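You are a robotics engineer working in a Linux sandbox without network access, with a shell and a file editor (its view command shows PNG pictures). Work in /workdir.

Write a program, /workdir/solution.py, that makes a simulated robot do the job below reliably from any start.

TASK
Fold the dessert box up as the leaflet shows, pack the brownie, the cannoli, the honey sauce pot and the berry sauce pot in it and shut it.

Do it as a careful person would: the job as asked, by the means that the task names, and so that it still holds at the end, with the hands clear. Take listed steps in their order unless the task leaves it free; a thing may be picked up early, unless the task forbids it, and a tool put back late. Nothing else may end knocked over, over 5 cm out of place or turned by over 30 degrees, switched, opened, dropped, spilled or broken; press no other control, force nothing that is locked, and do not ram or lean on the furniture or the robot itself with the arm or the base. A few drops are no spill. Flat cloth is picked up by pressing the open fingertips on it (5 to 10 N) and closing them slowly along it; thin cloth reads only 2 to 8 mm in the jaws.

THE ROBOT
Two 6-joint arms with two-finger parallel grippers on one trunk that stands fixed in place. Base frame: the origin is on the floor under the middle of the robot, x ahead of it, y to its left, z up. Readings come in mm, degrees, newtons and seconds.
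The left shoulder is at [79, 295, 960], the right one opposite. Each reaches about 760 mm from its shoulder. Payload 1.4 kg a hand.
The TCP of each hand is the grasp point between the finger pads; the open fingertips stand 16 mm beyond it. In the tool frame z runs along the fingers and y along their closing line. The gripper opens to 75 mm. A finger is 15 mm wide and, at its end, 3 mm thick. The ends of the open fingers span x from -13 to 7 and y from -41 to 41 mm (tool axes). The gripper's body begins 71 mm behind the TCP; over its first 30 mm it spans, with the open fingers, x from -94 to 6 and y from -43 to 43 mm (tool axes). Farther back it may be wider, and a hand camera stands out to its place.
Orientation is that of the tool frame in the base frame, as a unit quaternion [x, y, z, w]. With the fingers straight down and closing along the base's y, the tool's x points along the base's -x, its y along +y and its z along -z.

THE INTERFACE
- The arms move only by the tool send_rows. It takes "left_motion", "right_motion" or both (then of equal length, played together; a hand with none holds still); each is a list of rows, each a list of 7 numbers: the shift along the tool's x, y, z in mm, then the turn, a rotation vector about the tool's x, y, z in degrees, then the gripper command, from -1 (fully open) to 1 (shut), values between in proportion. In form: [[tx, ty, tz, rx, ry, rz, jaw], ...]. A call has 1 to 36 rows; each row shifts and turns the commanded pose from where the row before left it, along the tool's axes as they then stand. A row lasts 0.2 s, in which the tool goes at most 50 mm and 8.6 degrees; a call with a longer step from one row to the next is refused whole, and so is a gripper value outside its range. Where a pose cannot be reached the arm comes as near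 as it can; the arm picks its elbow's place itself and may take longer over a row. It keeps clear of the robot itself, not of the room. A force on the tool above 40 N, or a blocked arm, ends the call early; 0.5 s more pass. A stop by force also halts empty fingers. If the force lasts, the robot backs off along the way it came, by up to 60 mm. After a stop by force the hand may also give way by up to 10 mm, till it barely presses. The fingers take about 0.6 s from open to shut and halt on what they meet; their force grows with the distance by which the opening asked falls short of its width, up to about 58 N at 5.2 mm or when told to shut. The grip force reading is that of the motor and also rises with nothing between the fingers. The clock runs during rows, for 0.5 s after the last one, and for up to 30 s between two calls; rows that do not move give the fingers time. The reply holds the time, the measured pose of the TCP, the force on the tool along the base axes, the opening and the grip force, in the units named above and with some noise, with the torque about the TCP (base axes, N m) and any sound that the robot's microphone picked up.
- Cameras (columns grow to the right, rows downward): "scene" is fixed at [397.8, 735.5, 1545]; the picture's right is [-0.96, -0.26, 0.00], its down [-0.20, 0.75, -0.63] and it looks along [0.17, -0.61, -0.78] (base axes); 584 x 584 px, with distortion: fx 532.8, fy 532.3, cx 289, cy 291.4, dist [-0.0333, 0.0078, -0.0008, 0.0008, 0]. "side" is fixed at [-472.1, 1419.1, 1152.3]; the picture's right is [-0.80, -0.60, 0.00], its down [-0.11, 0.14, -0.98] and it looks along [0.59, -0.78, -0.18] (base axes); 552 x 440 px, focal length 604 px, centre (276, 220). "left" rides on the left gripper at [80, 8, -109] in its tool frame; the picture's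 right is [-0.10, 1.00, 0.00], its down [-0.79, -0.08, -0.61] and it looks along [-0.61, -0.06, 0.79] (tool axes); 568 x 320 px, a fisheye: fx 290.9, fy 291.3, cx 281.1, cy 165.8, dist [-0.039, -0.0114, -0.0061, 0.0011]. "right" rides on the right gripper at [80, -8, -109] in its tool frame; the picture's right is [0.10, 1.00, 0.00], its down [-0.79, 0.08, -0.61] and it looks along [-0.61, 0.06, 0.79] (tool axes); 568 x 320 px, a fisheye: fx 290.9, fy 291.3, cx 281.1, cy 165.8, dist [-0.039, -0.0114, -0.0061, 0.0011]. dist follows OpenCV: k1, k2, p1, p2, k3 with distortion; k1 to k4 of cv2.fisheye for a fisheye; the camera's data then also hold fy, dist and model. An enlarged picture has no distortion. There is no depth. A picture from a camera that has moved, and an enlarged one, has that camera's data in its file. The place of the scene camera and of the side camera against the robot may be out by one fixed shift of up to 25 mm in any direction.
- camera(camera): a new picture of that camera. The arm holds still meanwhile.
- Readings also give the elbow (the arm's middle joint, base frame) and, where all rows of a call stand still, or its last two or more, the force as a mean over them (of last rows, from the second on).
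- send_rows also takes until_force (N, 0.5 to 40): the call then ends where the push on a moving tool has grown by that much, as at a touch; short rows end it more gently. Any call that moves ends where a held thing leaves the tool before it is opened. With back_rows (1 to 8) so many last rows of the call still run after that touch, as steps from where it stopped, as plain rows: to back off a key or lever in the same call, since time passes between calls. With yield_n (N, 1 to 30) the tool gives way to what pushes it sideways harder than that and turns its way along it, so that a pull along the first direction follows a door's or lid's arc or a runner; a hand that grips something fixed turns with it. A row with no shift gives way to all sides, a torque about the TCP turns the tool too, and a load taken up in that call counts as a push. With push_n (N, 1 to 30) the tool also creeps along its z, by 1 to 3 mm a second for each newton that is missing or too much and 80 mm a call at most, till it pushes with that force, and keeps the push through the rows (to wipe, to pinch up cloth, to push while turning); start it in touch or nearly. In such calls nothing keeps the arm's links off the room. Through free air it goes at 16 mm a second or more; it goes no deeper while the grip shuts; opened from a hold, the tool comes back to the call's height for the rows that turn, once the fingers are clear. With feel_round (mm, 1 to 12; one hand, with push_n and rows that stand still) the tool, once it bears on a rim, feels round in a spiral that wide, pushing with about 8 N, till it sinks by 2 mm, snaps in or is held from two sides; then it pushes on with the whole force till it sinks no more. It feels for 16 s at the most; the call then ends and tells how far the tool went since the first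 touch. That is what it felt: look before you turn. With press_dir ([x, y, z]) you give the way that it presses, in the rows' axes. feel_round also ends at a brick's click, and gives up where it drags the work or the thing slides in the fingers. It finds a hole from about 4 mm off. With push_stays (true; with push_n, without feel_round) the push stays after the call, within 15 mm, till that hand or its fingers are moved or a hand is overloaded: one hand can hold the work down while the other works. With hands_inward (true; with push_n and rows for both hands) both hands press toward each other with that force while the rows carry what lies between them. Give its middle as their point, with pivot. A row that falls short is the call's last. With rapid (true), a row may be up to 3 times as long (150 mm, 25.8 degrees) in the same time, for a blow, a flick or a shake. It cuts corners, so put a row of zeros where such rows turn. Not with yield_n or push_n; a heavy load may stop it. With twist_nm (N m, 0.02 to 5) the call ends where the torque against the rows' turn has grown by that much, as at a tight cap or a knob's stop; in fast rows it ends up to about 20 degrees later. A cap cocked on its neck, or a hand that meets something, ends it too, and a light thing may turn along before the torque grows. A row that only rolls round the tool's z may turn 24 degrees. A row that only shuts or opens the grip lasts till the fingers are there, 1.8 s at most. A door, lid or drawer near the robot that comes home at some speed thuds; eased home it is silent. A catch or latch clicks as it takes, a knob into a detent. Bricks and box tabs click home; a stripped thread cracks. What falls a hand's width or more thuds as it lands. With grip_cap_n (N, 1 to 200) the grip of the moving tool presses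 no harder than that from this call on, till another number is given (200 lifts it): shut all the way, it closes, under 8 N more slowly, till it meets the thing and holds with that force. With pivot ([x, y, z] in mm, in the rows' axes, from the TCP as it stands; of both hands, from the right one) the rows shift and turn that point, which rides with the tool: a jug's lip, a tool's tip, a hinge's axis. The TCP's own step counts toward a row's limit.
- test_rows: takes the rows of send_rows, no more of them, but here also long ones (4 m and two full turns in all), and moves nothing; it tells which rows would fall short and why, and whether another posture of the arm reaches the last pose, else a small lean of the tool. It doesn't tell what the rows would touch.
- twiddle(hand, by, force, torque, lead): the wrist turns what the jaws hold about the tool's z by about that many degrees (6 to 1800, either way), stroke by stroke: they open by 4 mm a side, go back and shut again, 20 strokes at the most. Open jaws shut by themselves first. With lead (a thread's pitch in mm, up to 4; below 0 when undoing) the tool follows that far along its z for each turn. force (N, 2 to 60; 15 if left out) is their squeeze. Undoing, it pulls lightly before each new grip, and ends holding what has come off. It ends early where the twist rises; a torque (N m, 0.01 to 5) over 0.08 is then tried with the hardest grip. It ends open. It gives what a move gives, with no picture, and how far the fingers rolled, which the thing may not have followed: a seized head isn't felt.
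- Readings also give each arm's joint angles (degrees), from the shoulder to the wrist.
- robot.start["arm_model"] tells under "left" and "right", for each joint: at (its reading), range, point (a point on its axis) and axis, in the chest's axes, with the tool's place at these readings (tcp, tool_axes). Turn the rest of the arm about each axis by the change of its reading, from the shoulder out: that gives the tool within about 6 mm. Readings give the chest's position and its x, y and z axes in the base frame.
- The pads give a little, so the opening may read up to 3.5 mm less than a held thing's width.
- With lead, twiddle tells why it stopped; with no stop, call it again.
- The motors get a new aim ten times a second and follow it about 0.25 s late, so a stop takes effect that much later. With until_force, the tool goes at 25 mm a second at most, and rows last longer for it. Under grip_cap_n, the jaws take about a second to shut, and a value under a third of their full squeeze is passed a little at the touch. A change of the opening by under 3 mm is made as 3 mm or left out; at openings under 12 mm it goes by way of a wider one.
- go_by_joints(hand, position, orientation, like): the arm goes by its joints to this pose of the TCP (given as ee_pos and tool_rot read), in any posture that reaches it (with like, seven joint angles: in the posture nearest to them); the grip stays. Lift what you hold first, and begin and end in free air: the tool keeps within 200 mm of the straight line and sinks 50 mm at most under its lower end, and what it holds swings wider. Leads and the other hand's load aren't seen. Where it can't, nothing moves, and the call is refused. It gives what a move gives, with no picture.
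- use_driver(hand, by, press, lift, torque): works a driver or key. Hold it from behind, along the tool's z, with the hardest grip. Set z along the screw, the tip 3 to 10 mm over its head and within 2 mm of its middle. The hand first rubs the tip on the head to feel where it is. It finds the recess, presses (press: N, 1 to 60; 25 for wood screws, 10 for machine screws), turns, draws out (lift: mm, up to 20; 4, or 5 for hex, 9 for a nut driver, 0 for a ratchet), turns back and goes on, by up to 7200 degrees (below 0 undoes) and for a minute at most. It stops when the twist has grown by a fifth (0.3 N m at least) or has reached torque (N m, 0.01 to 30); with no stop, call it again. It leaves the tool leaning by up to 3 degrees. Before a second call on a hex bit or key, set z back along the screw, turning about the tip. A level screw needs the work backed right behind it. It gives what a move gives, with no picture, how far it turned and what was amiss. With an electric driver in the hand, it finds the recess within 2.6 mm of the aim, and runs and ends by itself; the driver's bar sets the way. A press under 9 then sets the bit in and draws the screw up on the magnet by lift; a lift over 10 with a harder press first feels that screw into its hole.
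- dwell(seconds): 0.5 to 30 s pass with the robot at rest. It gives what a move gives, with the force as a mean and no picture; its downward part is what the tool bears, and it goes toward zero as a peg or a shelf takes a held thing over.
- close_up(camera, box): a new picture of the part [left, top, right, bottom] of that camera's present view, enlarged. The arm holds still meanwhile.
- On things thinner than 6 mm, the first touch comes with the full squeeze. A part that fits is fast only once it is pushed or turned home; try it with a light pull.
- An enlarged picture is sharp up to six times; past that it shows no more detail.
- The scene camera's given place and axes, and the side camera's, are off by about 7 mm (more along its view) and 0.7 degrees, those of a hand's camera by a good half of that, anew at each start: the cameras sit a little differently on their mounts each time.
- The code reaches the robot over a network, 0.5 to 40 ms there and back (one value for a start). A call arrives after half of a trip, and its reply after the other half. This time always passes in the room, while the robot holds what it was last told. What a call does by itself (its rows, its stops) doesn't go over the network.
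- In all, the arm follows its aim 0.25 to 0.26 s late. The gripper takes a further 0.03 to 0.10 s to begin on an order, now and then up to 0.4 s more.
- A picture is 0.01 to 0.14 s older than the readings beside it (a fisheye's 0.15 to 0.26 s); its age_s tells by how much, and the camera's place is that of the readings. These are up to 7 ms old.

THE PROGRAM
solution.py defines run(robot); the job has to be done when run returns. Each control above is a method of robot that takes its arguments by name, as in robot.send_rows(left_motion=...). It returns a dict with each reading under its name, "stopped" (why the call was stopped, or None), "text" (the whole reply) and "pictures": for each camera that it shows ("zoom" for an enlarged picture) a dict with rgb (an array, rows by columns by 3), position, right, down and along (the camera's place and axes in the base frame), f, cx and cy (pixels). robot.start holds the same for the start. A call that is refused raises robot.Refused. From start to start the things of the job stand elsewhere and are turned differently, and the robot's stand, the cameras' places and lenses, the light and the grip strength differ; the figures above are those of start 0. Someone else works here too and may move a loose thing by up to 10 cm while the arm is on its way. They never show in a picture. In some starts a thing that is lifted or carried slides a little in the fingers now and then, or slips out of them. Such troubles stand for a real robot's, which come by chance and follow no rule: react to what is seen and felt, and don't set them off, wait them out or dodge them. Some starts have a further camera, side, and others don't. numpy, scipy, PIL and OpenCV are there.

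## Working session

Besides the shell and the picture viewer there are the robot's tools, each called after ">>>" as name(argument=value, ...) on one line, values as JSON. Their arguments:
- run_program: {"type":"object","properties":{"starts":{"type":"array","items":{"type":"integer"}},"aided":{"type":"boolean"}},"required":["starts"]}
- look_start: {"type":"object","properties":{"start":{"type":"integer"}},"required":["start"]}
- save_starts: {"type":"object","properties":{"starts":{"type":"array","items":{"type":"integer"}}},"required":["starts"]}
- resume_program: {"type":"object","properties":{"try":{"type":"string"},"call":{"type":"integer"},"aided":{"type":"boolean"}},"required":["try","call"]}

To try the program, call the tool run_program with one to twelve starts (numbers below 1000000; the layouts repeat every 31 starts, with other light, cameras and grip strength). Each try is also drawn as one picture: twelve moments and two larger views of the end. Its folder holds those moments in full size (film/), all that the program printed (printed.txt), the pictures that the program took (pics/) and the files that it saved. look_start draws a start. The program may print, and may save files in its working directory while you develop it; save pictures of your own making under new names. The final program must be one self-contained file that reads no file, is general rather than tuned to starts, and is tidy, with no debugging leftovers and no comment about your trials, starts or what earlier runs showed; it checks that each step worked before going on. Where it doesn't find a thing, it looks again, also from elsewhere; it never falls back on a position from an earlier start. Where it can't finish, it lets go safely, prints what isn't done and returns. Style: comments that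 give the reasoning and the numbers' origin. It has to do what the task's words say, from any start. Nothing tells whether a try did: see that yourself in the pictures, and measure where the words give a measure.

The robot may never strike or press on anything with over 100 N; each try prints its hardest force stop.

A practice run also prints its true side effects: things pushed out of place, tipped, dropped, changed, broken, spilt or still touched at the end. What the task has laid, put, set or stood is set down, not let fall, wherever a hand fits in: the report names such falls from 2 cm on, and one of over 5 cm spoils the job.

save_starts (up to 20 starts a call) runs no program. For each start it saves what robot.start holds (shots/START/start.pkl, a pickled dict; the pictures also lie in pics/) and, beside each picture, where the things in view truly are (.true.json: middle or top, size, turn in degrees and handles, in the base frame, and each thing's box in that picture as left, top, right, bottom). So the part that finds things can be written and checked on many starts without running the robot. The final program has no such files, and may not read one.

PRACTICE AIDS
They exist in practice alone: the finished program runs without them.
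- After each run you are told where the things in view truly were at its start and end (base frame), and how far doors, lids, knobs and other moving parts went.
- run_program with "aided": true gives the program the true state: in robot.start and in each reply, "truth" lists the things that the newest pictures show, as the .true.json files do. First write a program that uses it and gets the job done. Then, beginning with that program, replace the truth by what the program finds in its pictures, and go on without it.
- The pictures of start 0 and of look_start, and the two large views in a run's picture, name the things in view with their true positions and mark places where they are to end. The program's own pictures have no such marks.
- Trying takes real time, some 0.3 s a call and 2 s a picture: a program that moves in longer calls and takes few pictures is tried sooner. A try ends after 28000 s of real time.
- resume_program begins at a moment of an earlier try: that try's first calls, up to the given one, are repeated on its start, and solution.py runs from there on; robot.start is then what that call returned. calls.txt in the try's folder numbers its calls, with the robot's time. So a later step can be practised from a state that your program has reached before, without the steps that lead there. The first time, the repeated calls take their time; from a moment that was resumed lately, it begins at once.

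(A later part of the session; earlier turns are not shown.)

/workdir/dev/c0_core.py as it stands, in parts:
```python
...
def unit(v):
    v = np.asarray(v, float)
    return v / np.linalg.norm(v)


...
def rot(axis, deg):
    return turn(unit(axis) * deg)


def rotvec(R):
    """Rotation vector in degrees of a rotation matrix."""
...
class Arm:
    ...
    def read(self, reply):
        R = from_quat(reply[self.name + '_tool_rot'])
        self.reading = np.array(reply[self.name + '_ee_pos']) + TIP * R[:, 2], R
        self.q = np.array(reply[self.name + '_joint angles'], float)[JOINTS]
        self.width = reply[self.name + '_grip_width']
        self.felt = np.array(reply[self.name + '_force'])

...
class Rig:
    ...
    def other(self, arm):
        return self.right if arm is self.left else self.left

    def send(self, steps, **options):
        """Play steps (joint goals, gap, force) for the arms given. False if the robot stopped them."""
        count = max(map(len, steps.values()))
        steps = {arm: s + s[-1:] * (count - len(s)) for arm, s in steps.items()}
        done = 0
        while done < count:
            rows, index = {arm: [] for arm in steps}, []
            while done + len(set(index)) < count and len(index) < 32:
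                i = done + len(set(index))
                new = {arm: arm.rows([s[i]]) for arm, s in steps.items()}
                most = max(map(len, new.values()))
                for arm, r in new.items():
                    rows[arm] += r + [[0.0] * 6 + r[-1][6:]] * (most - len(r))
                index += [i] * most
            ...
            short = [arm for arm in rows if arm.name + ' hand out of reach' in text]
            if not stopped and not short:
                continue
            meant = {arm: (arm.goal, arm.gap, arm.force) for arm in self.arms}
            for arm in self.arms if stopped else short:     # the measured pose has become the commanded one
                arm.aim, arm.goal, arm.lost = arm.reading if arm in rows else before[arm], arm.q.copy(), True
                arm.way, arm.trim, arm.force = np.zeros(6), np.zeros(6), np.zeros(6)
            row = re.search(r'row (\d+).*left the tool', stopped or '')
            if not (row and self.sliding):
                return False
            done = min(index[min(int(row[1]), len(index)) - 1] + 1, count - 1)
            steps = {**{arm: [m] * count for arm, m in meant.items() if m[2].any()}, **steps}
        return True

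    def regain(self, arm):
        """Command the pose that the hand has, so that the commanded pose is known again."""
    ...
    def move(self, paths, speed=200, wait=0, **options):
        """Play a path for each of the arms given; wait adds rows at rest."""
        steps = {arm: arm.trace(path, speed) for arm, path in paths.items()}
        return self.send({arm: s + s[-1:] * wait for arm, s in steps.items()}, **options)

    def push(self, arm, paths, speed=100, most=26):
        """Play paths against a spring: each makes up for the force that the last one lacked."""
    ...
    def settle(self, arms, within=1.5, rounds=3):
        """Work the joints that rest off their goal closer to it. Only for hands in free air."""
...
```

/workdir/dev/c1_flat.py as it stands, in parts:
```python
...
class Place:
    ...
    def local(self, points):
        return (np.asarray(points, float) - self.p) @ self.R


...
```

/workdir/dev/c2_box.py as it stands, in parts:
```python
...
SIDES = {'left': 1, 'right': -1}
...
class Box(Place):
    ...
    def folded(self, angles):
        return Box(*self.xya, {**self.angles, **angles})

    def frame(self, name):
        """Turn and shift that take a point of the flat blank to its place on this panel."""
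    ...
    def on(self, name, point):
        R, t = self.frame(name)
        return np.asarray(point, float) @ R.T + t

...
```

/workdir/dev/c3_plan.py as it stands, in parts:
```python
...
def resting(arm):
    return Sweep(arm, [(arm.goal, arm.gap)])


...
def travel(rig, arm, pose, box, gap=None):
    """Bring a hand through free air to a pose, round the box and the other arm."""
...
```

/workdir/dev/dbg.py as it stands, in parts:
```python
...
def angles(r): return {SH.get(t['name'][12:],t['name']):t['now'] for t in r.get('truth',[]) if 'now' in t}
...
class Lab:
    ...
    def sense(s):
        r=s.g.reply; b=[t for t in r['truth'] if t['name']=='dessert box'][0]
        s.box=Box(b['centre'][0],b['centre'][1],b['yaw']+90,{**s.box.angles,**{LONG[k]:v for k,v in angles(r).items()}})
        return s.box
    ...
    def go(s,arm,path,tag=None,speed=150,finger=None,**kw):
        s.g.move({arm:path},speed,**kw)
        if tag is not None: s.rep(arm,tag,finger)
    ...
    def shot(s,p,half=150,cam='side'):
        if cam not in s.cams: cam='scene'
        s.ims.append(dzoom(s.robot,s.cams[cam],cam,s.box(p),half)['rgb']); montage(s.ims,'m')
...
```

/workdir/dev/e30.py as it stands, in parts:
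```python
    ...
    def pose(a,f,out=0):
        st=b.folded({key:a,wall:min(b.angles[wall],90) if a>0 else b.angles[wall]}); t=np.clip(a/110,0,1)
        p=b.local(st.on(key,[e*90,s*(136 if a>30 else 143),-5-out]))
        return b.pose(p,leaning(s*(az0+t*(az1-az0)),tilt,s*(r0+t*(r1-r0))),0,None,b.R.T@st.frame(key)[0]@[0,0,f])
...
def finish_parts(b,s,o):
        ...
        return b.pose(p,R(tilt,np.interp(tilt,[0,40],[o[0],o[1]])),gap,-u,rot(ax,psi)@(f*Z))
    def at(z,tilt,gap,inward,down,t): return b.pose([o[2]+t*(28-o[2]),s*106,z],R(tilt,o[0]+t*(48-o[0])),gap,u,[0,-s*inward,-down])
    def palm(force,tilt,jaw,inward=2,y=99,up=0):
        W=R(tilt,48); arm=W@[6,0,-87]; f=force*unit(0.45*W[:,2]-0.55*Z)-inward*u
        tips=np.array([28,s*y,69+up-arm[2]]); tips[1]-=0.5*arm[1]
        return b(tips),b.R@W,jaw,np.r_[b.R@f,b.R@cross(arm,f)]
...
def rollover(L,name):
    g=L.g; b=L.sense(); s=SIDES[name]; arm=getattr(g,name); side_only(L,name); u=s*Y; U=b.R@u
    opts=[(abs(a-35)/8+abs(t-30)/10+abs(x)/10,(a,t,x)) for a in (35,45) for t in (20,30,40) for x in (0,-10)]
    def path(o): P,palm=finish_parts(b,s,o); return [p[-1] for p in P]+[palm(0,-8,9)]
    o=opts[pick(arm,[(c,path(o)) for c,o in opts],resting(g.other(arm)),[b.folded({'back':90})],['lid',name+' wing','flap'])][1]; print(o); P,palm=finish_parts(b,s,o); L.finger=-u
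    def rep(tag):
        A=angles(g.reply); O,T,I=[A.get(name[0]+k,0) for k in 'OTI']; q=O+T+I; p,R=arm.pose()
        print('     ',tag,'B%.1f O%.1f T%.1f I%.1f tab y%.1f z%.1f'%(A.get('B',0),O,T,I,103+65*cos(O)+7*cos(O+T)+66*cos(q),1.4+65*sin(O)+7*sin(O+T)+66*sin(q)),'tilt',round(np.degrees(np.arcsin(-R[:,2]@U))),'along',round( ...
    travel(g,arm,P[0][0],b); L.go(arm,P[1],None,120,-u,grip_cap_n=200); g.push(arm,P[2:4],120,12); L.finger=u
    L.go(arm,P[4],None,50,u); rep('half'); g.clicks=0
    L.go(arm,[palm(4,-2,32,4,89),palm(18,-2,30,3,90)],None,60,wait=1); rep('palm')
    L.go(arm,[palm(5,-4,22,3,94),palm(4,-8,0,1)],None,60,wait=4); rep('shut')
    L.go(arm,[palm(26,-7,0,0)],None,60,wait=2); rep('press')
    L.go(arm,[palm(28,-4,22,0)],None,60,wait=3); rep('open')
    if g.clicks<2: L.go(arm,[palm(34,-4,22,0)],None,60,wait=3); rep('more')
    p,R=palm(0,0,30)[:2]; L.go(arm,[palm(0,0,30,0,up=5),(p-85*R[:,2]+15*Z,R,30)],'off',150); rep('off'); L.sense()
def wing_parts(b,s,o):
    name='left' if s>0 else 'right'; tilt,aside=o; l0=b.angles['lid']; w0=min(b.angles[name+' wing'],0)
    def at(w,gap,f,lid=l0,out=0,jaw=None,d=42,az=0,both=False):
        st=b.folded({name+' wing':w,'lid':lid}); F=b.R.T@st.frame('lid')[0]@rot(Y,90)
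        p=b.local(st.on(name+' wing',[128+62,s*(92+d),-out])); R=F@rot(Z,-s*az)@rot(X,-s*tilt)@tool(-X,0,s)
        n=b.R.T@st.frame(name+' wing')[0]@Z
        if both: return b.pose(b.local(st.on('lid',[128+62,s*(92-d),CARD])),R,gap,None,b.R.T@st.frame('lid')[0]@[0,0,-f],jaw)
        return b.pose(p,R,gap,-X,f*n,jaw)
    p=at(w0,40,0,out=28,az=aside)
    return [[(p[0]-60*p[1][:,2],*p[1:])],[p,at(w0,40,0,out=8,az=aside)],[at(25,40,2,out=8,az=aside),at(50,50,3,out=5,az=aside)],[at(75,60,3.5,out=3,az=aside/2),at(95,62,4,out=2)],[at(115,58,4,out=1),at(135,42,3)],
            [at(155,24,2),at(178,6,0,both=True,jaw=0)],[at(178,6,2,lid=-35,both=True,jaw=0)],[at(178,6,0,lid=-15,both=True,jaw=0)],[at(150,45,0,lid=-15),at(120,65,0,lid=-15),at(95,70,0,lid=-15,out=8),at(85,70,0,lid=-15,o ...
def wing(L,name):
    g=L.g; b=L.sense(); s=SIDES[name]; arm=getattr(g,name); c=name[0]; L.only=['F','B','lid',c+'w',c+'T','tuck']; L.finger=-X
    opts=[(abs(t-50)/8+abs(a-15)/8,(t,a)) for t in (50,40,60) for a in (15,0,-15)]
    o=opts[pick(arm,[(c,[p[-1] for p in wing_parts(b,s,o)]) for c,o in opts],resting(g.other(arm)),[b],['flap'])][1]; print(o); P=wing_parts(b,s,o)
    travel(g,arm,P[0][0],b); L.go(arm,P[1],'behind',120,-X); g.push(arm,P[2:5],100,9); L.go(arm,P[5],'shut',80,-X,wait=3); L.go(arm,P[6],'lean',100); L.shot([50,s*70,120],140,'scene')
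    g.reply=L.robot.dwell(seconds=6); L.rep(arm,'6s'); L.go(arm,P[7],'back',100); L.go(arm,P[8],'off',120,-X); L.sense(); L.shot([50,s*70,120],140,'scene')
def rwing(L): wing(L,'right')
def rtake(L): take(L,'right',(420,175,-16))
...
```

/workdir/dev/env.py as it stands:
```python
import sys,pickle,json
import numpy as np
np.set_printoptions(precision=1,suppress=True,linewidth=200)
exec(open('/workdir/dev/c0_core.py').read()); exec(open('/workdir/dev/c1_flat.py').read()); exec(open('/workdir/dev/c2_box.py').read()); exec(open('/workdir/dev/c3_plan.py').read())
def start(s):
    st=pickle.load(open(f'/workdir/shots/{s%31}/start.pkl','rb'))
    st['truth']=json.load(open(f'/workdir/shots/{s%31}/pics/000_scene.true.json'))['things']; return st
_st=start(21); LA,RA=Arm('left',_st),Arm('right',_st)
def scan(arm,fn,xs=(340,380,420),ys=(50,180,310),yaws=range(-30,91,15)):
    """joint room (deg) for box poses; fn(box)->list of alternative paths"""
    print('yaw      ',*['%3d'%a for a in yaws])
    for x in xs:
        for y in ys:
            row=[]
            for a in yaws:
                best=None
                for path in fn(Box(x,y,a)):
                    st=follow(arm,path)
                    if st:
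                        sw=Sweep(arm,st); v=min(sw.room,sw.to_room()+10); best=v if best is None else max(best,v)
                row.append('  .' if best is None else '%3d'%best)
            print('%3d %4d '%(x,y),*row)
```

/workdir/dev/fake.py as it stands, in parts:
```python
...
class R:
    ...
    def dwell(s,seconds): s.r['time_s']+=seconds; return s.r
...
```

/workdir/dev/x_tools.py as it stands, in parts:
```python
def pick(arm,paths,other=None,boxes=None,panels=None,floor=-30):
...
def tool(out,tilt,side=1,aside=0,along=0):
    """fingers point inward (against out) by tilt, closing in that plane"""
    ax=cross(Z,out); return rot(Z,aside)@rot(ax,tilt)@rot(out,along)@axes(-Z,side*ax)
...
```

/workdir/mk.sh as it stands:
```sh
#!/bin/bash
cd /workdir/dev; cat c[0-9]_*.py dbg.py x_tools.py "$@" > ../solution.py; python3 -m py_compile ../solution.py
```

```bash
cd /workdir; python3 - <<'E'
s=open('/workdir/dev/e30.py').read()
i=s.index('def wing_parts'); j=s.index('def rwing')
new='''def wing_parts(b,s,o):
    name='left' if s>0 else 'right'; tilt,aside=o; w0=min(b.angles[name+' wing'],0)
    def at(w,gap,f,out=0,jaw=None,d=31,az=0):
        st=b.folded({name+' wing':w}); p=b.local(st.on(name+' wing',[128+46,s*(92+d),-out])); R=rot(Z,-s*az)@rot(X,-s*tilt)@tool(-X,0,-s)
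        return b.pose(p,R,gap,-X,f*(b.R.T@st.frame(name+' wing')[0]@Z),jaw)
    p=at(w0,40,0,out=28,az=aside)
    return [[(p[0]-60*p[1][:,2],*p[1:])],[p,at(w0,40,0,out=12,az=aside)],[at(25,40,2,out=10,az=aside),at(50,50,3.5,out=6,az=aside)],[at(75,56,5,out=3,az=aside/2),at(95,56,6,out=2)],[at(115,52,6,out=1),at(135,38,4)],
            [at(155,22,2),at(178,6,0,jaw=0,d=26)],[at(150,45,0),at(120,65,0),at(100,70,0,out=8),at(95,70,0,out=55)]]
def wing(L,name):
    g=L.g; b=L.sense(); s=SIDES[name]; arm=getattr(g,name); c=name[0]; L.only=['F','B','lid',c+'w',c+'T','tuck']; L.finger=-X
    opts=[(abs(t-70)/8+abs(a)/8,(t,a)) for t in (70,62,78) for a in (15,0,-15)]
    o=opts[pick(arm,[(c,[p[-1] for p in wing_parts(b,s,o)]) for c,o in opts],resting(g.other(arm)),[b],['flap'])][1]; print(o); P=wing_parts(b,s,o)
    travel(g,arm,P[0][0],b); L.go(arm,P[1],'behind',120,-X); g.push(arm,P[2:5],100,10); L.go(arm,P[5],'shut',80,-X,wait=3); L.shot([50,s*70,120],140,'scene')
    g.reply=L.robot.dwell(seconds=6); L.rep(arm,'6s'); L.go(arm,P[6],'off',120,-X); L.sense(); L.shot([50,s*70,120],140,'scene')
'''
open('/workdir/dev/e30.py','w').write(s[:i]+new+s[j:])
E
./mk.sh e30.py; python3 dev/fake.py 21 v 2>&1 | grep -v '^[0-9]' | tail -14
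```

```text
(-1, 10)
  est [406.5 127. ] 5.5 97 z 28.3 true [410. 130.   5.]
pick 14.112588196041202 3 [87. 15. 23. 18.]
(35, 30, -10)
      half B-0.0 O0.0 T0.0 I0.0 tab y241.0 z1.4 tilt -4 along 48 tip [ 26. -98.  12.] palm [-42. -92.  67.] w 38.0 F [ 0.  0. -1.] 0
      palm B-0.0 O0.0 T0.0 I0.0 tab y241.0 z1.4 tilt -2 along 47 tip [ 23. -98.  -2.] palm [-45. -95.  54.] w 30.0 F [ 0.  0. -1.] 0
      shut B-0.0 O0.0 T0.0 I0.0 tab y241.0 z1.4 tilt -9 along 48 tip [  25. -107.    6.] palm [-42. -93.  60.] w 0.0 F [ 0.  0. -1.] 0
      press B-0.0 O0.0 T0.0 I0.0 tab y241.0 z1.4 tilt -5 along 49 tip [ 28. -98.  25.] palm [-41. -90.  78.] w 0.0 F [ 0.  0. -1.] 0
      open B-0.0 O0.0 T0.0 I0.0 tab y241.0 z1.4 tilt -3 along 49 tip [  31. -100.   25.] palm [-38. -96.  78.] w 22.0 F [ 0.  0. -1.] 0
      more B-0.0 O0.0 T0.0 I0.0 tab y241.0 z1.4 tilt -3 along 49 tip [  31. -100.   25.] palm [-38. -96.  78.] w 22.0 F [ 0.  0. -1.] 0
      off B-0.0 O0.0 T0.0 I0.0 tab y241.0 z1.4 tilt -1 along 48 tip [ -39. -104.   93.] palm [-108. -103.  146.] w 30.0 F [ 0.  0. -1.] 0
pick 17.822844922386157 1 [ 26.  44. 130.  18.]
(70, 0)
fake ok 21 153 s 74 calls
```

>>> resume_program(try="046_start21", call=110, aided=true)

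```text
start 21: the program crashed; ended at 235 s after 8 calls; force stops 1, the hardest at 40 N; side effects: dessert box front is still touched; dessert box right side is still touched; dessert box right inner is still touched; dessert box left front ear is still touched; dessert box right roll is still touched; picture: runs/055_start21/film.png
truly, at the start (base frame, mm): dessert box middle [386.0, 152.0, 741.0], turned -87.0 degrees; brownie middle [471.0, -182.0, 762.0], turned -103.0 degrees; dessert box inside top [390.0, 152.0, 743.0], turned -87.0 degrees; cannoli middle [546.0, -178.0, 763.0], turned -91.0 degrees; honey sauce pot middle [399.0, -141.0, 762.0], turned -95.0 degrees; berry sauce pot middle [329.0, -190.0, 762.0], turned -95.0 degrees; dessert box front wall middle [290.0, 147.0, 741.0], turned to 0.0 degrees (shut 90.0, open 0.0); dessert box right front ear middle [297.0, 19.0, 741.0], turned to -0.0 degrees (shut 90.0, open 0.0); dessert box right outer wall middle [392.0, 16.0, 741.0], turned to 0.0 degrees (shut 90.0, open 0.0); dessert box left front ear middle [284.0, 276.0, 741.0], turned to -0.0 degrees (shut 90.0, open 0.0); dessert box left outer wall middle [379.0, 288.0, 741.0], turned to 0.0 degrees (shut 90.0, open 0.0); dessert box right wall top middle [394.0, -20.0, 741.0], turned to 0.0 degrees (shut 90.0, open 0.0); dessert box back wall middle [482.0, 157.0, 741.0], turned to -0.0 degrees (shut 90.0, open 0.0); dessert box left wall top middle [378.0, 324.0, 741.0], turned to 0.0 degrees (shut 90.0, open 0.0); dessert box right inner wall middle [396.0, -55.0, 741.0], turned to 0.0 degrees (shut 90.0, open 0.0); dessert box right back ear middle [487.0, 28.0, 741.0], turned to 0.0 degrees (shut 90.0, open 0.0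)
truly, at the end (base frame, mm): dessert box middle [420.0, 130.0, 741.0], turned -85.0 degrees; brownie middle [471.0, -182.0, 762.0], turned -103.0 degrees; dessert box inside top [424.0, 131.0, 743.0], turned -85.0 degrees; cannoli middle [546.0, -179.0, 763.0], turned -91.0 degrees; honey sauce pot middle [399.0, -141.0, 762.0], turned -95.0 degrees; berry sauce pot middle [329.0, -191.0, 762.0], turned -95.0 degrees; dessert box right inner wall middle [428.0, 45.0, 776.0], turned to 65.6 degrees (shut 90.0, open 0.0); dessert box right outer wall middle [430.0, 28.0, 774.0], turned to 90.2 degrees (shut 90.0, open 0.0); dessert box right back ear middle [467.0, 34.0, 775.0], turned to 90.0 degrees (shut 90.0, open 0.0); dessert box right wall top middle [429.0, 31.0, 806.0], turned to 95.2 degrees (shut 90.0, open 0.0); dessert box right front ear middle [395.0, 28.0, 772.0], turned to 89.7 degrees (shut 90.0, open 0.0); dessert box front wall middle [357.0, 125.0, 774.0], turned to 91.2 degrees (shut 90.0, open 0.0); dessert box left front ear middle [346.0, 253.0, 773.0], turned to 0.5 degrees (shut 90.0, open 0.0); dessert box back wall middle [487.0, 136.0, 774.0], turned to 85.5 degrees (shut 90.0, open 0.0); dessert box left outer wall middle [408.0, 266.0, 742.0], turned to 0.1 degrees (shut 90.0, open 0.0); dessert box right lid wing middle [504.0, 21.0, 870.0], turned to 1.1 degrees (shut 90.0, open 0.0)
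truly, parts that move: dessert box front wall turns from 90 (shut) to 0 (open) degrees: 0 at the start, 0 to 92.2 on the way, 91.2 at the end; dessert box right front ear turns from 90 (shut) to 0 (open) degrees: -0 at the start, -0 to 89.7 on the way, 89.7 at the end; dessert box right outer wall turns from 90 (shut) to 0 (open) degrees: 0 at the start, 0 to 90.2 on the way, 90.2 at the end; dessert box left front ear turns from 90 (shut) to 0 (open) degrees: -0 at the start, -0.8 to 0.7 on the way, 0.5 at the end; dessert box left outer wall turns from 90 (shut) to 0 (open) degrees: 0 at the start, 0 to 0.1 on the way, 0.1 at the end; dessert box right wall top turns from 90 (shut) to 0 (open) degrees: 0 at the start, 0 to 95.2 on the way, 95.2 at the end; dessert box back wall turns from 90 (shut) to 0 (open) degrees: -0 at the start, -0 to 85.5 on the way, 85.5 at the end; dessert box left wall top turns from 90 (shut) to 0 (open) degrees: 0 at the start, 0 to 0.3 on the way, 0.3 at the end
pick 14.112539217070548 3 [90. 15. 25. 17.]
(35, 30, -10)
226   push [-19. -67.  77.] w75 e [-10.  -6. -12.] f [-0.  1. -2.] box(418,129,741,y5,t0) B=84 F=92 rI=12 rO=76 rT=76 rbe=87 rfe=89 rw=1
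227   push [-14. -52.  64.] w70 e [-4. -1. -5.] f [ 0.  0. -2.] B=84 F=92 rI=19 rO=80 rT=81 rbe=88 rfe=89 rw=1
  !! 231.3 stopped in row 14 (right hand): the held thing left the tool; the commanded pose is now the measured one
      half B85.1 O89.6 T93.0 I57.6 tab y63.7 z8.8 tilt -1 along 44 tip [ 12. -87.  15.] palm [-53. -85.  73.] w 37.8 F [-6. -8.  5.] 0
  !! 233.6 stopped in row 2 (right hand): the held thing left the tool; the commanded pose is now the measured one
  !! 234.6 stopped in row 3 (right hand): the force on the tool passed its limit at 40 N (the readings are from after the stop); the commanded pose is now the measured one
stop
```

```bash
cd /workdir; cat > dev/lf.py <<'E'
"""forces and leads per call"""
exec(open('/workdir/dev/env.py').read())
run,h,t0,t1=sys.argv[1],sys.argv[2],float(sys.argv[3]),float(sys.argv[4]); A=LA if h=='left' else RA
for e in pickle.load(open(f'/workdir/runs/{run}/log.pkl','rb')):
    r=e['r']
    if t0<=r['time_s']<=t1:
        A.read(r); p,R=e['aim'][h]; a={t['name'][12:]:t['now'] for t in r.get('truth',[]) if 'now' in t}
        print(r['time_s'],'tip',A.reading[0].round(),'aim-read',(p-A.reading[0]).round(),rotvec(R@A.reading[1].T).round(),'want',e['force'][h][:3].round(),'felt',A.felt.round(),np.round(r[h+'_wrist_torque'],1),'w',A.width,r[h+'_grasp_force'],(r['stopped'] or '')[11:50])
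E
python3 dev/lf.py 055_start21 right 226 240; python3 dev/lf.py 053_start21 right 243 260;  python3 dev/lf.py 054_start21 right 266 280
```

```text
226.2 tip [417.  37. 811.] aim-read [ 8.  7. -4.] [-0. -0. -1.] want [-0.  1. -2.] felt [-5. -4.  2.] [-0.   0.   0.1] w 74.8 0.1 
227.4 tip [417.  51. 806.] aim-read [ -1.  -6. -15.] [-3.  1. -2.] want [ 0.  0. -2.] felt [-4. -4.  3.] [ 0.2 -0.1  0.2] w 70.0 0.5 
231.3 tip [434.  53. 769.] aim-read [ 2. 26. -7.] [ 5. -2.  3.] want [-0.  5. -3.] felt [ 0. -0.  0.] [-0.   0.1  0. ] w 37.4 1.6 row 14 (right hand): the held thing lef
232.2 tip [434.  56. 768.] aim-read [ 9. 33.  5.] [ 6. -2.  2.] want [-0.  5. -3.] felt [-6. -8.  5.] [ 0.   0.1 -0.1] w 37.8 2.9 
233.6 tip [440.  51. 764.] aim-read [-13. -35. -66.] [-4.  5. -1.] want [  6.   3. -17.] felt [0. 0. 1.] [-0.  0. -0.] w 30.1 2.0 row 2 (right hand): the held thing left
234.6 tip [442.  49. 763.] aim-read [-12. -37. -63.] [-5.  4. -2.] want [  6.   3. -17.] felt [-1. -1.  2.] [0.1 0.2 0.2] w 28.4 3.8 row 3 (right hand): the force on the to
243.3 tip [418.  55. 777.] aim-read [-24.  19. -26.] [3. 4. 3.] want [-0.  5. -6.] felt [ 1. -4.  7.] [-0.  -0.  -0.1] w 44.5 2.9 
244.6 tip [434.  53. 765.] aim-read [ 6. 20.  1.] [ 4. -3.  2.] want [-0.  4. -2.] felt [-0. -2.  4.] [ 0.   0.1 -0.1] w 35.9 2.9 
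246.6 tip [438.  43. 763.] aim-read [ 8.  1. -7.] [-0. -2. -2.] want [-0.  1. -1.] felt [-4. -9.  9.] [0.6 1.1 0.6] w 16.2 26.2 
248.3 tip [433.  42. 755.] aim-read [-48. -60. -83.] [-12.  10.  -1.] want [ -0.   1. -20.] felt [-8. -9. 28.] [0.9 1.1 0.8] w 15.2 26.0 
250.0 tip [434.  42. 756.] aim-read [-49. -59. -84.] [-12.  10.  -1.] want [ -0.   1. -20.] felt [-5. -9. 27.] [0.6 1.4 0.7] w 15.2 17.3 
251.6 tip [435.  42. 757.] aim-read [-49. -59. -84.] [-12.  11.  -1.] want [ -0.   1. -20.] felt [-5. -8. 27.] [0.4 1.3 0.6] w 15.6 7.8 
253.2 tip [435.  41. 757.] aim-read [-50. -59. -85.] [-12.  11.  -1.] want [ -0.   1. -20.] felt [-4. -4. 27.] [0.2 1.5 0.5] w 16.0 7.7 
255.3 tip [436.  40. 757.] aim-read [-50. -58. -84.] [-12.  11.  -1.] want [ -0.   1. -20.] felt [-7. -8. 28.] [0.4 1.3 0.6] w 16.3 7.2 
257.1 tip [440.  42. 760.] aim-read [-24. -30. -55.] [-7.  5. -3.] want [ -0.   1. -12.] felt [-11. -20.  20.] [ 2.8 -0.4  2.5] w 9.8 55.9 
258.2 tip [444.  41. 767.] aim-read [11. 10. 17.] [ 3. -3.  2.] want [-0.  1.  0.] felt [ 5. 10.  0.] [-1.1  1.4 -1. ] w 8.5 55.8 
259.6 tip [446.  44. 770.] aim-read [ 3.  0. 13.] [ 1. -0.  1.] want [-0.  1.  0.] felt [ 2.  5. -3.] [ 0. -0. -0.] w 30.5 0.1 
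266.6 tip [429.  40. 827.] aim-read [ 5.  5. 22.] [ 2. -1.  1.] want [0. 0. 0.] felt [-0. -0. -3.] [ 0.  -0.1 -0.1] w 0.0 38.4 
268.6 tip [422.  36. 814.] aim-read [-10.  -9. -33.] [-2.  4.  1.] want [ 0.  0. -5.] felt [-1.  0.  8.] [-0.1  0.1 -0. ] w 0.0 38.1 
270.3 tip [421.  36. 811.] aim-read [-33. -28. -59.] [-6.  9.  1.] want [  0.   0. -12.] felt [-2. -2. 16.] [-0.1  0.  -0. ] w 0.0 37.4 
272.1 tip [418.  35. 808.] aim-read [-59. -50. -84.] [-10.  14.   1.] want [  0.   0. -20.] felt [-4. -2. 25.] [-0.1 -0.  -0.1] w 0.0 37.7 
273.6 tip [422.  37. 814.] aim-read [ -85.  -70. -108.] [-14.  20.   1.] want [  0.   0. -28.] felt [-1. -0.  6.] [ 0.  -0.1 -0. ] w 0.0 38.6 row 6 (right hand): the arm was blocked
```

```bash
cd /workdir; python3 - <<'E'
s=open('/workdir/dev/c0_core.py').read()
old=s[s.index("            done = min(index[min(int(row[1])"):s.index("        return True\n\n    def regain")]
new='''            # Go on from that row; the stop has let both hands go slack, so build their forces up anew.
            done = min(index[min(int(row[1]), len(index)) - 1], count - 1)
            steps = {**{arm: [m] * count for arm, m in meant.items() if m[2].any()}, **steps}
            n = int(max(np.linalg.norm(s[done][2][:3]) for s in steps.values()) / 4) + 1
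            steps = {arm: [(*s[done][:2], s[done][2] * (i + 1) / n) for i in range(n)] + s[done + 1:]
                     for arm, s in steps.items()}
            count, done, resumed = n + count - done - 1, 0, resumed + 1
'''
s=s.replace(old,new).replace("        done = 0\n        while done < count:","        done = resumed = 0\n        while done < count:").replace("if not (row and self.sliding):","if not (row and self.sliding and resumed < 4):")
open('/workdir/dev/c0_core.py','w').write(s)
s=open('/workdir/dev/e30.py').read()
s=s.replace("""    L.go(arm,[palm(4,-2,32,4,89),palm(18,-2,30,3,90)],None,60,wait=1); rep('palm')
    L.go(arm,[palm(5,-4,22,3,94),palm(4,-8,0,1)],None,60,wait=4); rep('shut')
""","""    L.go(arm,[palm(1,-4,26,4,93,3),palm(1,-8,0,1,up=3)],None,60,wait=4); rep('shut')
""")
open('/workdir/dev/e30.py','w').write(s)
E
./mk.sh e30.py; python3 dev/fake.py 21 v 2>&1 | grep -v '^[0-9]' | tail -2
```

```text
(70, 0)
fake ok 21 152 s 73 calls
```

>>> resume_program(try="046_start21", call=110, aided=true)

```text
start 21: the program ran to its end; ended at 266 s after 23 calls; force stops 0; side effects: dessert box front is still touched; dessert box right dust is still touched; dessert box left front ear is still touched; picture: runs/056_start21/film.png
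truly, at the start (base frame, mm): dessert box middle [386.0, 152.0, 741.0], turned -87.0 degrees; brownie middle [471.0, -182.0, 762.0], turned -103.0 degrees; dessert box inside top [390.0, 152.0, 743.0], turned -87.0 degrees; cannoli middle [546.0, -178.0, 763.0], turned -91.0 degrees; honey sauce pot middle [399.0, -141.0, 762.0], turned -95.0 degrees; berry sauce pot middle [329.0, -190.0, 762.0], turned -95.0 degrees; dessert box front wall middle [290.0, 147.0, 741.0], turned to 0.0 degrees (shut 90.0, open 0.0); dessert box right front ear middle [297.0, 19.0, 741.0], turned to -0.0 degrees (shut 90.0, open 0.0); dessert box right outer wall middle [392.0, 16.0, 741.0], turned to 0.0 degrees (shut 90.0, open 0.0); dessert box left front ear middle [284.0, 276.0, 741.0], turned to -0.0 degrees (shut 90.0, open 0.0); dessert box left outer wall middle [379.0, 288.0, 741.0], turned to 0.0 degrees (shut 90.0, open 0.0); dessert box right wall top middle [394.0, -20.0, 741.0], turned to 0.0 degrees (shut 90.0, open 0.0); dessert box back wall middle [482.0, 157.0, 741.0], turned to -0.0 degrees (shut 90.0, open 0.0); dessert box left wall top middle [378.0, 324.0, 741.0], turned to 0.0 degrees (shut 90.0, open 0.0); dessert box right inner wall middle [396.0, -55.0, 741.0], turned to 0.0 degrees (shut 90.0, open 0.0); dessert box right back ear middle [487.0, 28.0, 741.0], turned to 0.0 degrees (shut 90.0, open 0.0)
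truly, at the end (base frame, mm): dessert box middle [422.0, 131.0, 742.0], turned -87.0 degrees; brownie middle [471.0, -182.0, 762.0], turned -103.0 degrees; dessert box inside top [426.0, 131.0, 743.0], turned -87.0 degrees; cannoli middle [546.0, -179.0, 763.0], turned -91.0 degrees; honey sauce pot middle [399.0, -141.0, 762.0], turned -95.0 degrees; berry sauce pot middle [329.0, -191.0, 762.0], turned -95.0 degrees; dessert box front wall middle [359.0, 127.0, 774.0], turned to 90.9 degrees (shut 90.0, open 0.0); dessert box right lid wing middle [479.0, 18.0, 869.0], turned to 14.8 degrees (shut 90.0, open 0.0); dessert box left front ear middle [350.0, 255.0, 773.0], turned to -2.2 degrees (shut 90.0, open 0.0); dessert box right wall top middle [428.0, 31.0, 808.0], turned to 69.7 degrees (shut 90.0, open 0.0); dessert box right back ear middle [462.0, 33.0, 772.0], turned to 89.6 degrees (shut 90.0, open 0.0); dessert box left outer wall middle [414.0, 266.0, 742.0], turned to 0.2 degrees (shut 90.0, open 0.0); dessert box right outer wall middle [428.0, 27.0, 774.0], turned to 89.8 degrees (shut 90.0, open 0.0); dessert box right inner wall middle [428.0, 35.0, 777.0], turned to 107.8 degrees (shut 90.0, open 0.0); dessert box back wall middle [485.0, 134.0, 774.0], turned to 91.2 degrees (shut 90.0, open 0.0); dessert box left wall top middle [412.0, 302.0, 742.0], turned to 0.3 degrees (shut 90.0, open 0.0)
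truly, parts that move: dessert box front wall turns from 90 (shut) to 0 (open) degrees: 0 at the start, 0 to 92.2 on the way, 90.9 at the end; dessert box right front ear turns from 90 (shut) to 0 (open) degrees: -0 at the start, -0 to 90 on the way, 89.6 at the end; dessert box right outer wall turns from 90 (shut) to 0 (open) degrees: 0 at the start, 0 to 90.4 on the way, 89.8 at the end; dessert box left front ear turns from 90 (shut) to 0 (open) degrees: -0 at the start, -2.2 to 0.5 on the way, -2.2 at the end; dessert box left outer wall turns from 90 (shut) to 0 (open) degrees: 0 at the start, 0 to 0.2 on the way, 0.2 at the end; dessert box right wall top turns from 90 (shut) to 0 (open) degrees: 0 at the start, 0 to 81.5 on the way, 69.7 at the end; dessert box back wall turns from 90 (shut) to 0 (open) degrees: -0 at the start, -0 to 91.3 on the way, 91.2 at the end; dessert box left wall top turns from 90 (shut) to 0 (open) degrees: 0 at the start, 0 to 0.3 on the way, 0.3 at the end
pick 14.112539217070548 3 [90. 15. 25. 17.]
(35, 30, -10)
226   push [-19. -65.  78.] w75 e [ -9.  -5. -11.] f [-0.  1. -2.] box(418,129,741,y5,t0) B=84 F=92 rI=12 rO=77 rT=75 rbe=87 rfe=89 rw=1
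227   push [-14. -52.  66.] w70 e [-4. -1. -3.] f [ 0. -0. -2.] B=84 F=92 rI=18 rO=80 rT=82 rbe=88 rfe=89 rw=1
  !! 231.1 stopped in row 14 (right hand): the held thing left the tool; the commanded pose is now the measured one
      half B83.9 O89.9 T69.3 I81.6 tab y64.4 z11.3 tilt -2 along 45 tip [ 15. -87.  18.] palm [-51. -84.  74.] w 37.0 F [-2. -5.  6.] 0
      shut B83.9 O90.4 T68.1 I111.9 tab y96.5 z3.0 tilt -5 along 46 tip [ 19. -97.  15.] palm [-47. -90.  71.] w 9.6 F [-11. -20.   5.] 0
      press B83.9 O90.4 T68.1 I111.9 tab y96.5 z3.0 tilt -4 along 46 tip [ 21. -97.  12.] palm [-46. -90.  68.] w 9.4 F [-11.  -5.  31.] 0
      open B83.9 O89.8 T70.0 I108.5 tab y94.7 z2.8 tilt -2 along 48 tip [ 26. -90.  19.] palm [-43. -88.  72.] w 22.2 F [-8.  4. 23.] 0
      more B83.9 O89.8 T70.0 I108.4 tab y94.6 z2.8 tilt -2 along 48 tip [ 25. -90.  18.] palm [-44. -88.  72.] w 22.2 F [-11.   4.  28.] 0
243 off r [-33. -96.  88.] F [ 4.  4. -2.] w 30.2 box(425,134,741,y5,t0) B=84 F=91 rI=109 rO=90 rT=70 rbe=90 rfe=90 rw=1
      off B83.9 O89.8 T69.6 I108.7 tab y94.5 z2.9 tilt 1 along 48 tip [-33. -96.  88.] palm [-102.  -97.  141.] w 30.2 F [ 3.  4. -2.] 0
## rroll: call 121 t 242.6 box(425,134,741,y5,t0) B=84 F=91 lfe=-1 rI=109 rO=90 rT=70 rbe=90 rfe=90 rw=1
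pick 19.67264706418578 1 [ 22.  46. 133.  20.]
(70, 0)
251 behind r [  83. -125.   96.] F [10.  0. -3.] w 40.2 box(426,134,742,y5,t0) B=88 F=91 rT=70 rw=2
252   push [  55. -120.  103.] w50 e [ -2.  -3. -10.] f [-2.  3.  0.] box(425,134,742,y5,t0) B=91 F=91 lid=4 rT=70 rw=20
254   push [ 59. -94. 116.] w56 e [14. -1.  4.] f [1. 6. 1.] box(426,134,742,y6,t0) B=91 F=91 lid=7 rT=70 rw=16
254   push [ 66. -72. 123.] w38 e [12. -1. 11.] f [1. 2. 1.] F=91 lid=6 rT=70 rw=18 tuck=64
256 shut r [ 82. -68. 114.] F [-7. -2.  2.] w 0.0 F=91 lid=5 rT=70 rw=13 tuck=64
263 6s r [ 82. -68. 114.] F [-7. -2.  2.] w 0.0 box(426,134,741,y6,t0) F=91 lid=5 rT=70 rw=13 tuck=64
265 off r [  44. -146.  110.] F [ 9.  1. -1.] w 69.7 box(422,131,742,y3,t0) B=91 F=91 rT=70 rw=14
## rwing: call 133 t 265.7 box(422,131,742,y3,t0) B=91 F=91 lfe=-2 rI=108 rO=90 rT=70 rbe=90 rw=15
```

```bash
cd /workdir
python3 - <<'E'
s=open('/workdir/dev/e30.py').read()
s=s.replace("t*(28-o[2])","t*(40-o[2])").replace("np.array([28,s*y,69+up-arm[2]])","np.array([40,s*y,69+up-arm[2]])")
s=s.replace("""    L.go(arm,[palm(26,-7,0,0)],None,60,wait=2); rep('press')
    L.go(arm,[palm(28,-4,22,0)],None,60,wait=3); rep('open')
    if g.clicks<2: L.go(arm,[palm(34,-4,22,0)],None,60,wait=3); rep('more')
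    p,R=palm(0,0,30)[:2]; L.go(arm,[palm(0,0,30,0,up=5),(p-85*R[:,2]+15*Z,R,30)],'off',150); rep('off'); L.sense()
""","""    L.go(arm,[palm(22,-7,0,0)],None,60,wait=1); rep('press')
    p,R=arm.pose(); y=s*b.local(p+R@[6,0,-45])[1]; print('wall at',y)
    L.go(arm,[palm(24,-7,34,0,y)],None,60,wait=3); rep('open')
    if g.clicks<2: L.go(arm,[palm(32,-7,34,0,y)],None,60,wait=3); rep('more')
    p,R=palm(0,0,30,y=y)[:2]; L.go(arm,[palm(0,0,34,0,y,up=5),(p-85*R[:,2]+15*Z,R,34)],None,150); rep('off')
    for dy in (-2,-5,1):
        if g.clicks>=2: break
        R=rot(Y,-22)@tool(u,-4,s); T=lambda z,f: b.pose([-3,s*(y+dy),z],R,0,None,f*unit(0.6*R[:,2]-0.4*Z))
        L.go(arm,[T(100,0),T(80,0)],None,100); g.settle([arm]); rep('over')
        L.go(arm,[T(71,0),T(70,28)],None,40,wait=2); rep('tip'); L.go(arm,[T(70,0),T(100,0)],None,100)
    L.sense()
""")
i=s.index('def wing_parts'); j=s.index('def rwing')
new='''def wing_parts(b,s,o):
    name='left' if s>0 else 'right'; tilt,aside=o; w0=min(b.angles[name+' wing'],0)
    def at(w,lid,gap,f,out=0,jaw=None,d=42,r=58,az=0,back=91):
        st=b.folded({name+' wing':w,'lid':lid,'back':back}); p=b.local(st.on(name+' wing',[128+r,s*(92+d),-out])); R=rot(Z,-s*az)@rot(X,-s*tilt)@tool(-X,0,-s)
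        return b.pose(p,R,gap,-X,f*(b.R.T@st.frame(name+' wing')[0]@Z),jaw)
    p=at(w0,b.angles['lid'],50,0,out=32,az=aside,back=b.angles['back']-3)
    return [[(p[0]-60*p[1][:,2],*p[1:])],[p],[at(w0,0,50,1,out=8,az=aside),at(20,11,50,2.2,out=6,az=aside)],[at(45,13,50,3.5,out=4,az=aside)],[at(70,8,54,4.5,out=3,az=aside/2),at(95,0,54,5,out=2)],[at(115,-2,44,5,out=1,d=38,r=55),at(135,-2,32,3,d=33,r=52)],
            [at(155,0,20,1,d=27,r=48),at(178,0,6,0,jaw=0,d=24,r=46)],[at(150,0,45,0,d=27,r=46),at(120,0,65,0,d=30,r=46),at(100,0,70,0,out=8,d=34,r=46),at(95,0,70,0,out=55,d=34,r=46)]]
def wing(L,name):
    g=L.g; b=L.sense(); s=SIDES[name]; arm=getattr(g,name); c=name[0]; L.only=['F','B','lid',c+'w',c+'T','tuck']; L.finger=-X
    opts=[(abs(t-70)/8+abs(a)/8,(t,a)) for t in (70,62,78) for a in (15,0,-15)]
    o=opts[pick(arm,[(c,[p[-1] for p in wing_parts(b,s,o)]) for c,o in opts],resting(g.other(arm)),[b],['flap'])][1]; print(o); P=wing_parts(b,s,o)
    travel(g,arm,P[0][0],b); g.move({arm:P[1]},120); g.settle([arm],3); L.rep(arm,'behind',-X); g.push(arm,P[2:6],100,10); L.go(arm,P[6],'shut',80,-X,wait=3); L.shot([50,s*70,120],140,'scene')
    g.reply=L.robot.dwell(seconds=6); L.rep(arm,'6s'); L.go(arm,P[7],'off',120,-X); L.sense(); L.shot([50,s*70,120],140,'scene')
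'''
open('/workdir/dev/e30.py','w').write(s[:i]+new+s[j:])
E
./mk.sh e30.py; python3 dev/fake.py 21 v 2>&1 | grep -v '^[0-9 ]' | tail -6
```

```text
pick 14.112487145427622 3 [88. 15. 24. 18.]
(35, 30, -10)
wall at 100.83310165237035
pick 18.125 2 [ 31.  47. 116.  21.]
(70, -15)
fake ok 21 179 s 95 calls
```

>>> resume_program(try="046_start21", call=110, aided=true)

```text
start 21: the program ran to its end; ended at 267 s after 26 calls; force stops 0; side effects: dessert box front is still touched; dessert box left front ear is still touched; picture: runs/057_start21/film.png
truly, at the start (base frame, mm): dessert box middle [386.0, 152.0, 741.0], turned -87.0 degrees; brownie middle [471.0, -182.0, 762.0], turned -103.0 degrees; dessert box inside top [390.0, 152.0, 743.0], turned -87.0 degrees; cannoli middle [546.0, -178.0, 763.0], turned -91.0 degrees; honey sauce pot middle [399.0, -141.0, 762.0], turned -95.0 degrees; berry sauce pot middle [329.0, -190.0, 762.0], turned -95.0 degrees; dessert box front wall middle [290.0, 147.0, 741.0], turned to 0.0 degrees (shut 90.0, open 0.0); dessert box right front ear middle [297.0, 19.0, 741.0], turned to -0.0 degrees (shut 90.0, open 0.0); dessert box right outer wall middle [392.0, 16.0, 741.0], turned to 0.0 degrees (shut 90.0, open 0.0); dessert box left front ear middle [284.0, 276.0, 741.0], turned to -0.0 degrees (shut 90.0, open 0.0); dessert box left outer wall middle [379.0, 288.0, 741.0], turned to 0.0 degrees (shut 90.0, open 0.0); dessert box right wall top middle [394.0, -20.0, 741.0], turned to 0.0 degrees (shut 90.0, open 0.0); dessert box back wall middle [482.0, 157.0, 741.0], turned to -0.0 degrees (shut 90.0, open 0.0); dessert box left wall top middle [378.0, 324.0, 741.0], turned to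 0.0 degrees (shut 90.0, open 0.0); dessert box right inner wall middle [396.0, -55.0, 741.0], turned to 0.0 degrees (shut 90.0, open 0.0); dessert box right back ear middle [487.0, 28.0, 741.0], turned to 0.0 degrees (shut 90.0, open 0.0)
truly, at the end (base frame, mm): dessert box middle [426.0, 135.0, 741.0], turned -84.0 degrees; brownie middle [471.0, -182.0, 762.0], turned -103.0 degrees; dessert box inside top [430.0, 136.0, 743.0], turned -84.0 degrees; cannoli middle [546.0, -179.0, 763.0], turned -91.0 degrees; honey sauce pot middle [399.0, -141.0, 762.0], turned -95.0 degrees; berry sauce pot middle [329.0, -191.0, 762.0], turned -95.0 degrees; dessert box front wall middle [363.0, 129.0, 774.0], turned to 91.2 degrees (shut 90.0, open 0.0); dessert box right lid wing middle [477.0, 53.0, 870.0], turned to 102.3 degrees (shut 90.0, open 0.0); dessert box left front ear middle [350.0, 257.0, 773.0], turned to -0.2 degrees (shut 90.0, open 0.0); dessert box right wall top middle [436.0, 36.0, 806.0], turned to 94.6 degrees (shut 90.0, open 0.0); dessert box right back ear middle [472.0, 39.0, 773.0], turned to 89.6 degrees (shut 90.0, open 0.0); dessert box right outer wall middle [437.0, 32.0, 774.0], turned to 89.6 degrees (shut 90.0, open 0.0); dessert box right inner wall middle [436.0, 39.0, 774.0], turned to 84.8 degrees (shut 90.0, open 0.0); dessert box left outer wall middle [412.0, 270.0, 742.0], turned to 0.1 degrees (shut 90.0, open 0.0); dessert box back wall middle [491.0, 142.0, 774.0], turned to 88.5 degrees (shut 90.0, open 0.0); dessert box right front ear middle [402.0, 32.0, 772.0], turned to 89.6 degrees (shut 90.0, open 0.0)
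truly, parts that move: dessert box front wall turns from 90 (shut) to 0 (open) degrees: 0 at the start, 0 to 92.2 on the way, 91.2 at the end; dessert box right front ear turns from 90 (shut) to 0 (open) degrees: -0 at the start, -0 to 90 on the way, 89.6 at the end; dessert box right outer wall turns from 90 (shut) to 0 (open) degrees: 0 at the start, 0 to 90.4 on the way, 89.6 at the end; dessert box left front ear turns from 90 (shut) to 0 (open) degrees: -0 at the start, -0.8 to 0.4 on the way, -0.2 at the end; dessert box left outer wall turns from 90 (shut) to 0 (open) degrees: 0 at the start, 0 to 0.1 on the way, 0.1 at the end; dessert box right wall top turns from 90 (shut) to 0 (open) degrees: 0 at the start, 0 to 94.7 on the way, 94.6 at the end; dessert box back wall turns from 90 (shut) to 0 (open) degrees: -0 at the start, -0 to 91.2 on the way, 88.5 at the end; dessert box left wall top turns from 90 (shut) to 0 (open) degrees: 0 at the start, 0 to 0.3 on the way, 0.3 at the end
pick 14.112445886762544 3 [92. 15. 28. 17.]
(35, 30, -10)
226   push [-19. -66.  77.] w75 e [ -9.  -6. -12.] f [-0.  1. -2.] box(418,129,741,y5,t0) B=84 F=92 rI=12 rO=77 rT=76 rbe=87 rfe=89 rw=1
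227   push [-13. -53.  65.] w70 e [-3. -2. -4.] f [ 0.  0. -2.] B=84 F=92 rI=20 rO=79 rT=81 rbe=88 rfe=89 rw=1
  !! 231.1 stopped in row 14 (right hand): the held thing left the tool; the commanded pose is now the measured one
      half B83.9 O89.9 T68.9 I83.8 tab y66.2 z10.3 tilt -2 along 45 tip [ 22. -87.  16.] palm [-43. -85.  74.] w 36.8 F [-3. -5. -2.] 0
      shut B83.9 O90.4 T68.3 I111.7 tab y96.5 z2.9 tilt -4 along 45 tip [ 28. -95.  12.] palm [-38. -89.  69.] w 9.4 F [-10. -18.   5.] 0
      press B83.9 O90.4 T68.4 I111.6 tab y96.5 z2.9 tilt -3 along 46 tip [ 30. -94.  14.] palm [-36. -88.  71.] w 9.4 F [-11.  -7.  27.] 0
wall at 90.92519637310974
  !! 238.2 heard: click, click
      open B87.1 O89.6 T94.7 I85.0 tab y95.7 z-0.1 tilt -6 along 48 tip [ 35. -89.  14.] palm [-33. -79.  67.] w 34.1 F [-11.   0.  24.] 2
      off B87.8 O89.6 T94.6 I84.8 tab y95.3 z-0.1 tilt 1 along 49 tip [-19. -86.  89.] palm [-89. -87. 142.] w 34.3 F [ 4.  4. -1.] 2
## rroll: call 120 t 240.5 box(426,135,741,y6,t0) B=88 F=91 rI=85 rO=90 rT=95 rbe=90 rfe=90 rw=1
pick 18.125 2 [ 26.  47. 123.  22.]
(70, -15)
251 behind r [ 109. -134.  118.] F [ 5.  1. -1.] w 50.3 B=88 F=91 rT=95 rw=1
252   push [  41. -136.  114.] w50 e [-3. -2. -7.] f [-2.  1. -0.] box(426,135,742,y6,t0) B=91 F=91 rT=95 rw=24
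253   push [  18. -122.  111.] w50 e [-6.  3. -5.] f [-2.  3. -0.] B=91 F=91 rT=95 rw=54
254   push [ 25. -84. 135.] w54 e [ 6.  8. 14.] f [1. 4. 1.] box(426,135,741,y6,t0) F=91 lid=-1 rT=95 rw=104 tuck=64
256   push [ 44. -78. 115.] w33 e [ 5. -8. -3.] f [2. 0. 0.] F=91 lid=-3 rT=95 rw=120 tuck=64
257 shut r [ 64. -78. 115.] F [-9. -5.  4.] w 3.7 F=91 lid=1 rT=95 rw=172 tuck=64
264 6s r [ 66. -78. 115.] F [-9. -5.  4.] w 3.7 F=91 lid=1 rT=95 rw=172 tuck=64
265 off r [  26. -145.  106.] F [ 0.  1. -3.] w 70.0 B=88 F=91 rT=95 rw=102
## rwing: call 136 t 266.5 box(426,135,741,y6,t0) B=88 F=91 rI=85 rO=90 rT=95 rbe=90 rfe=90 rw=102
```

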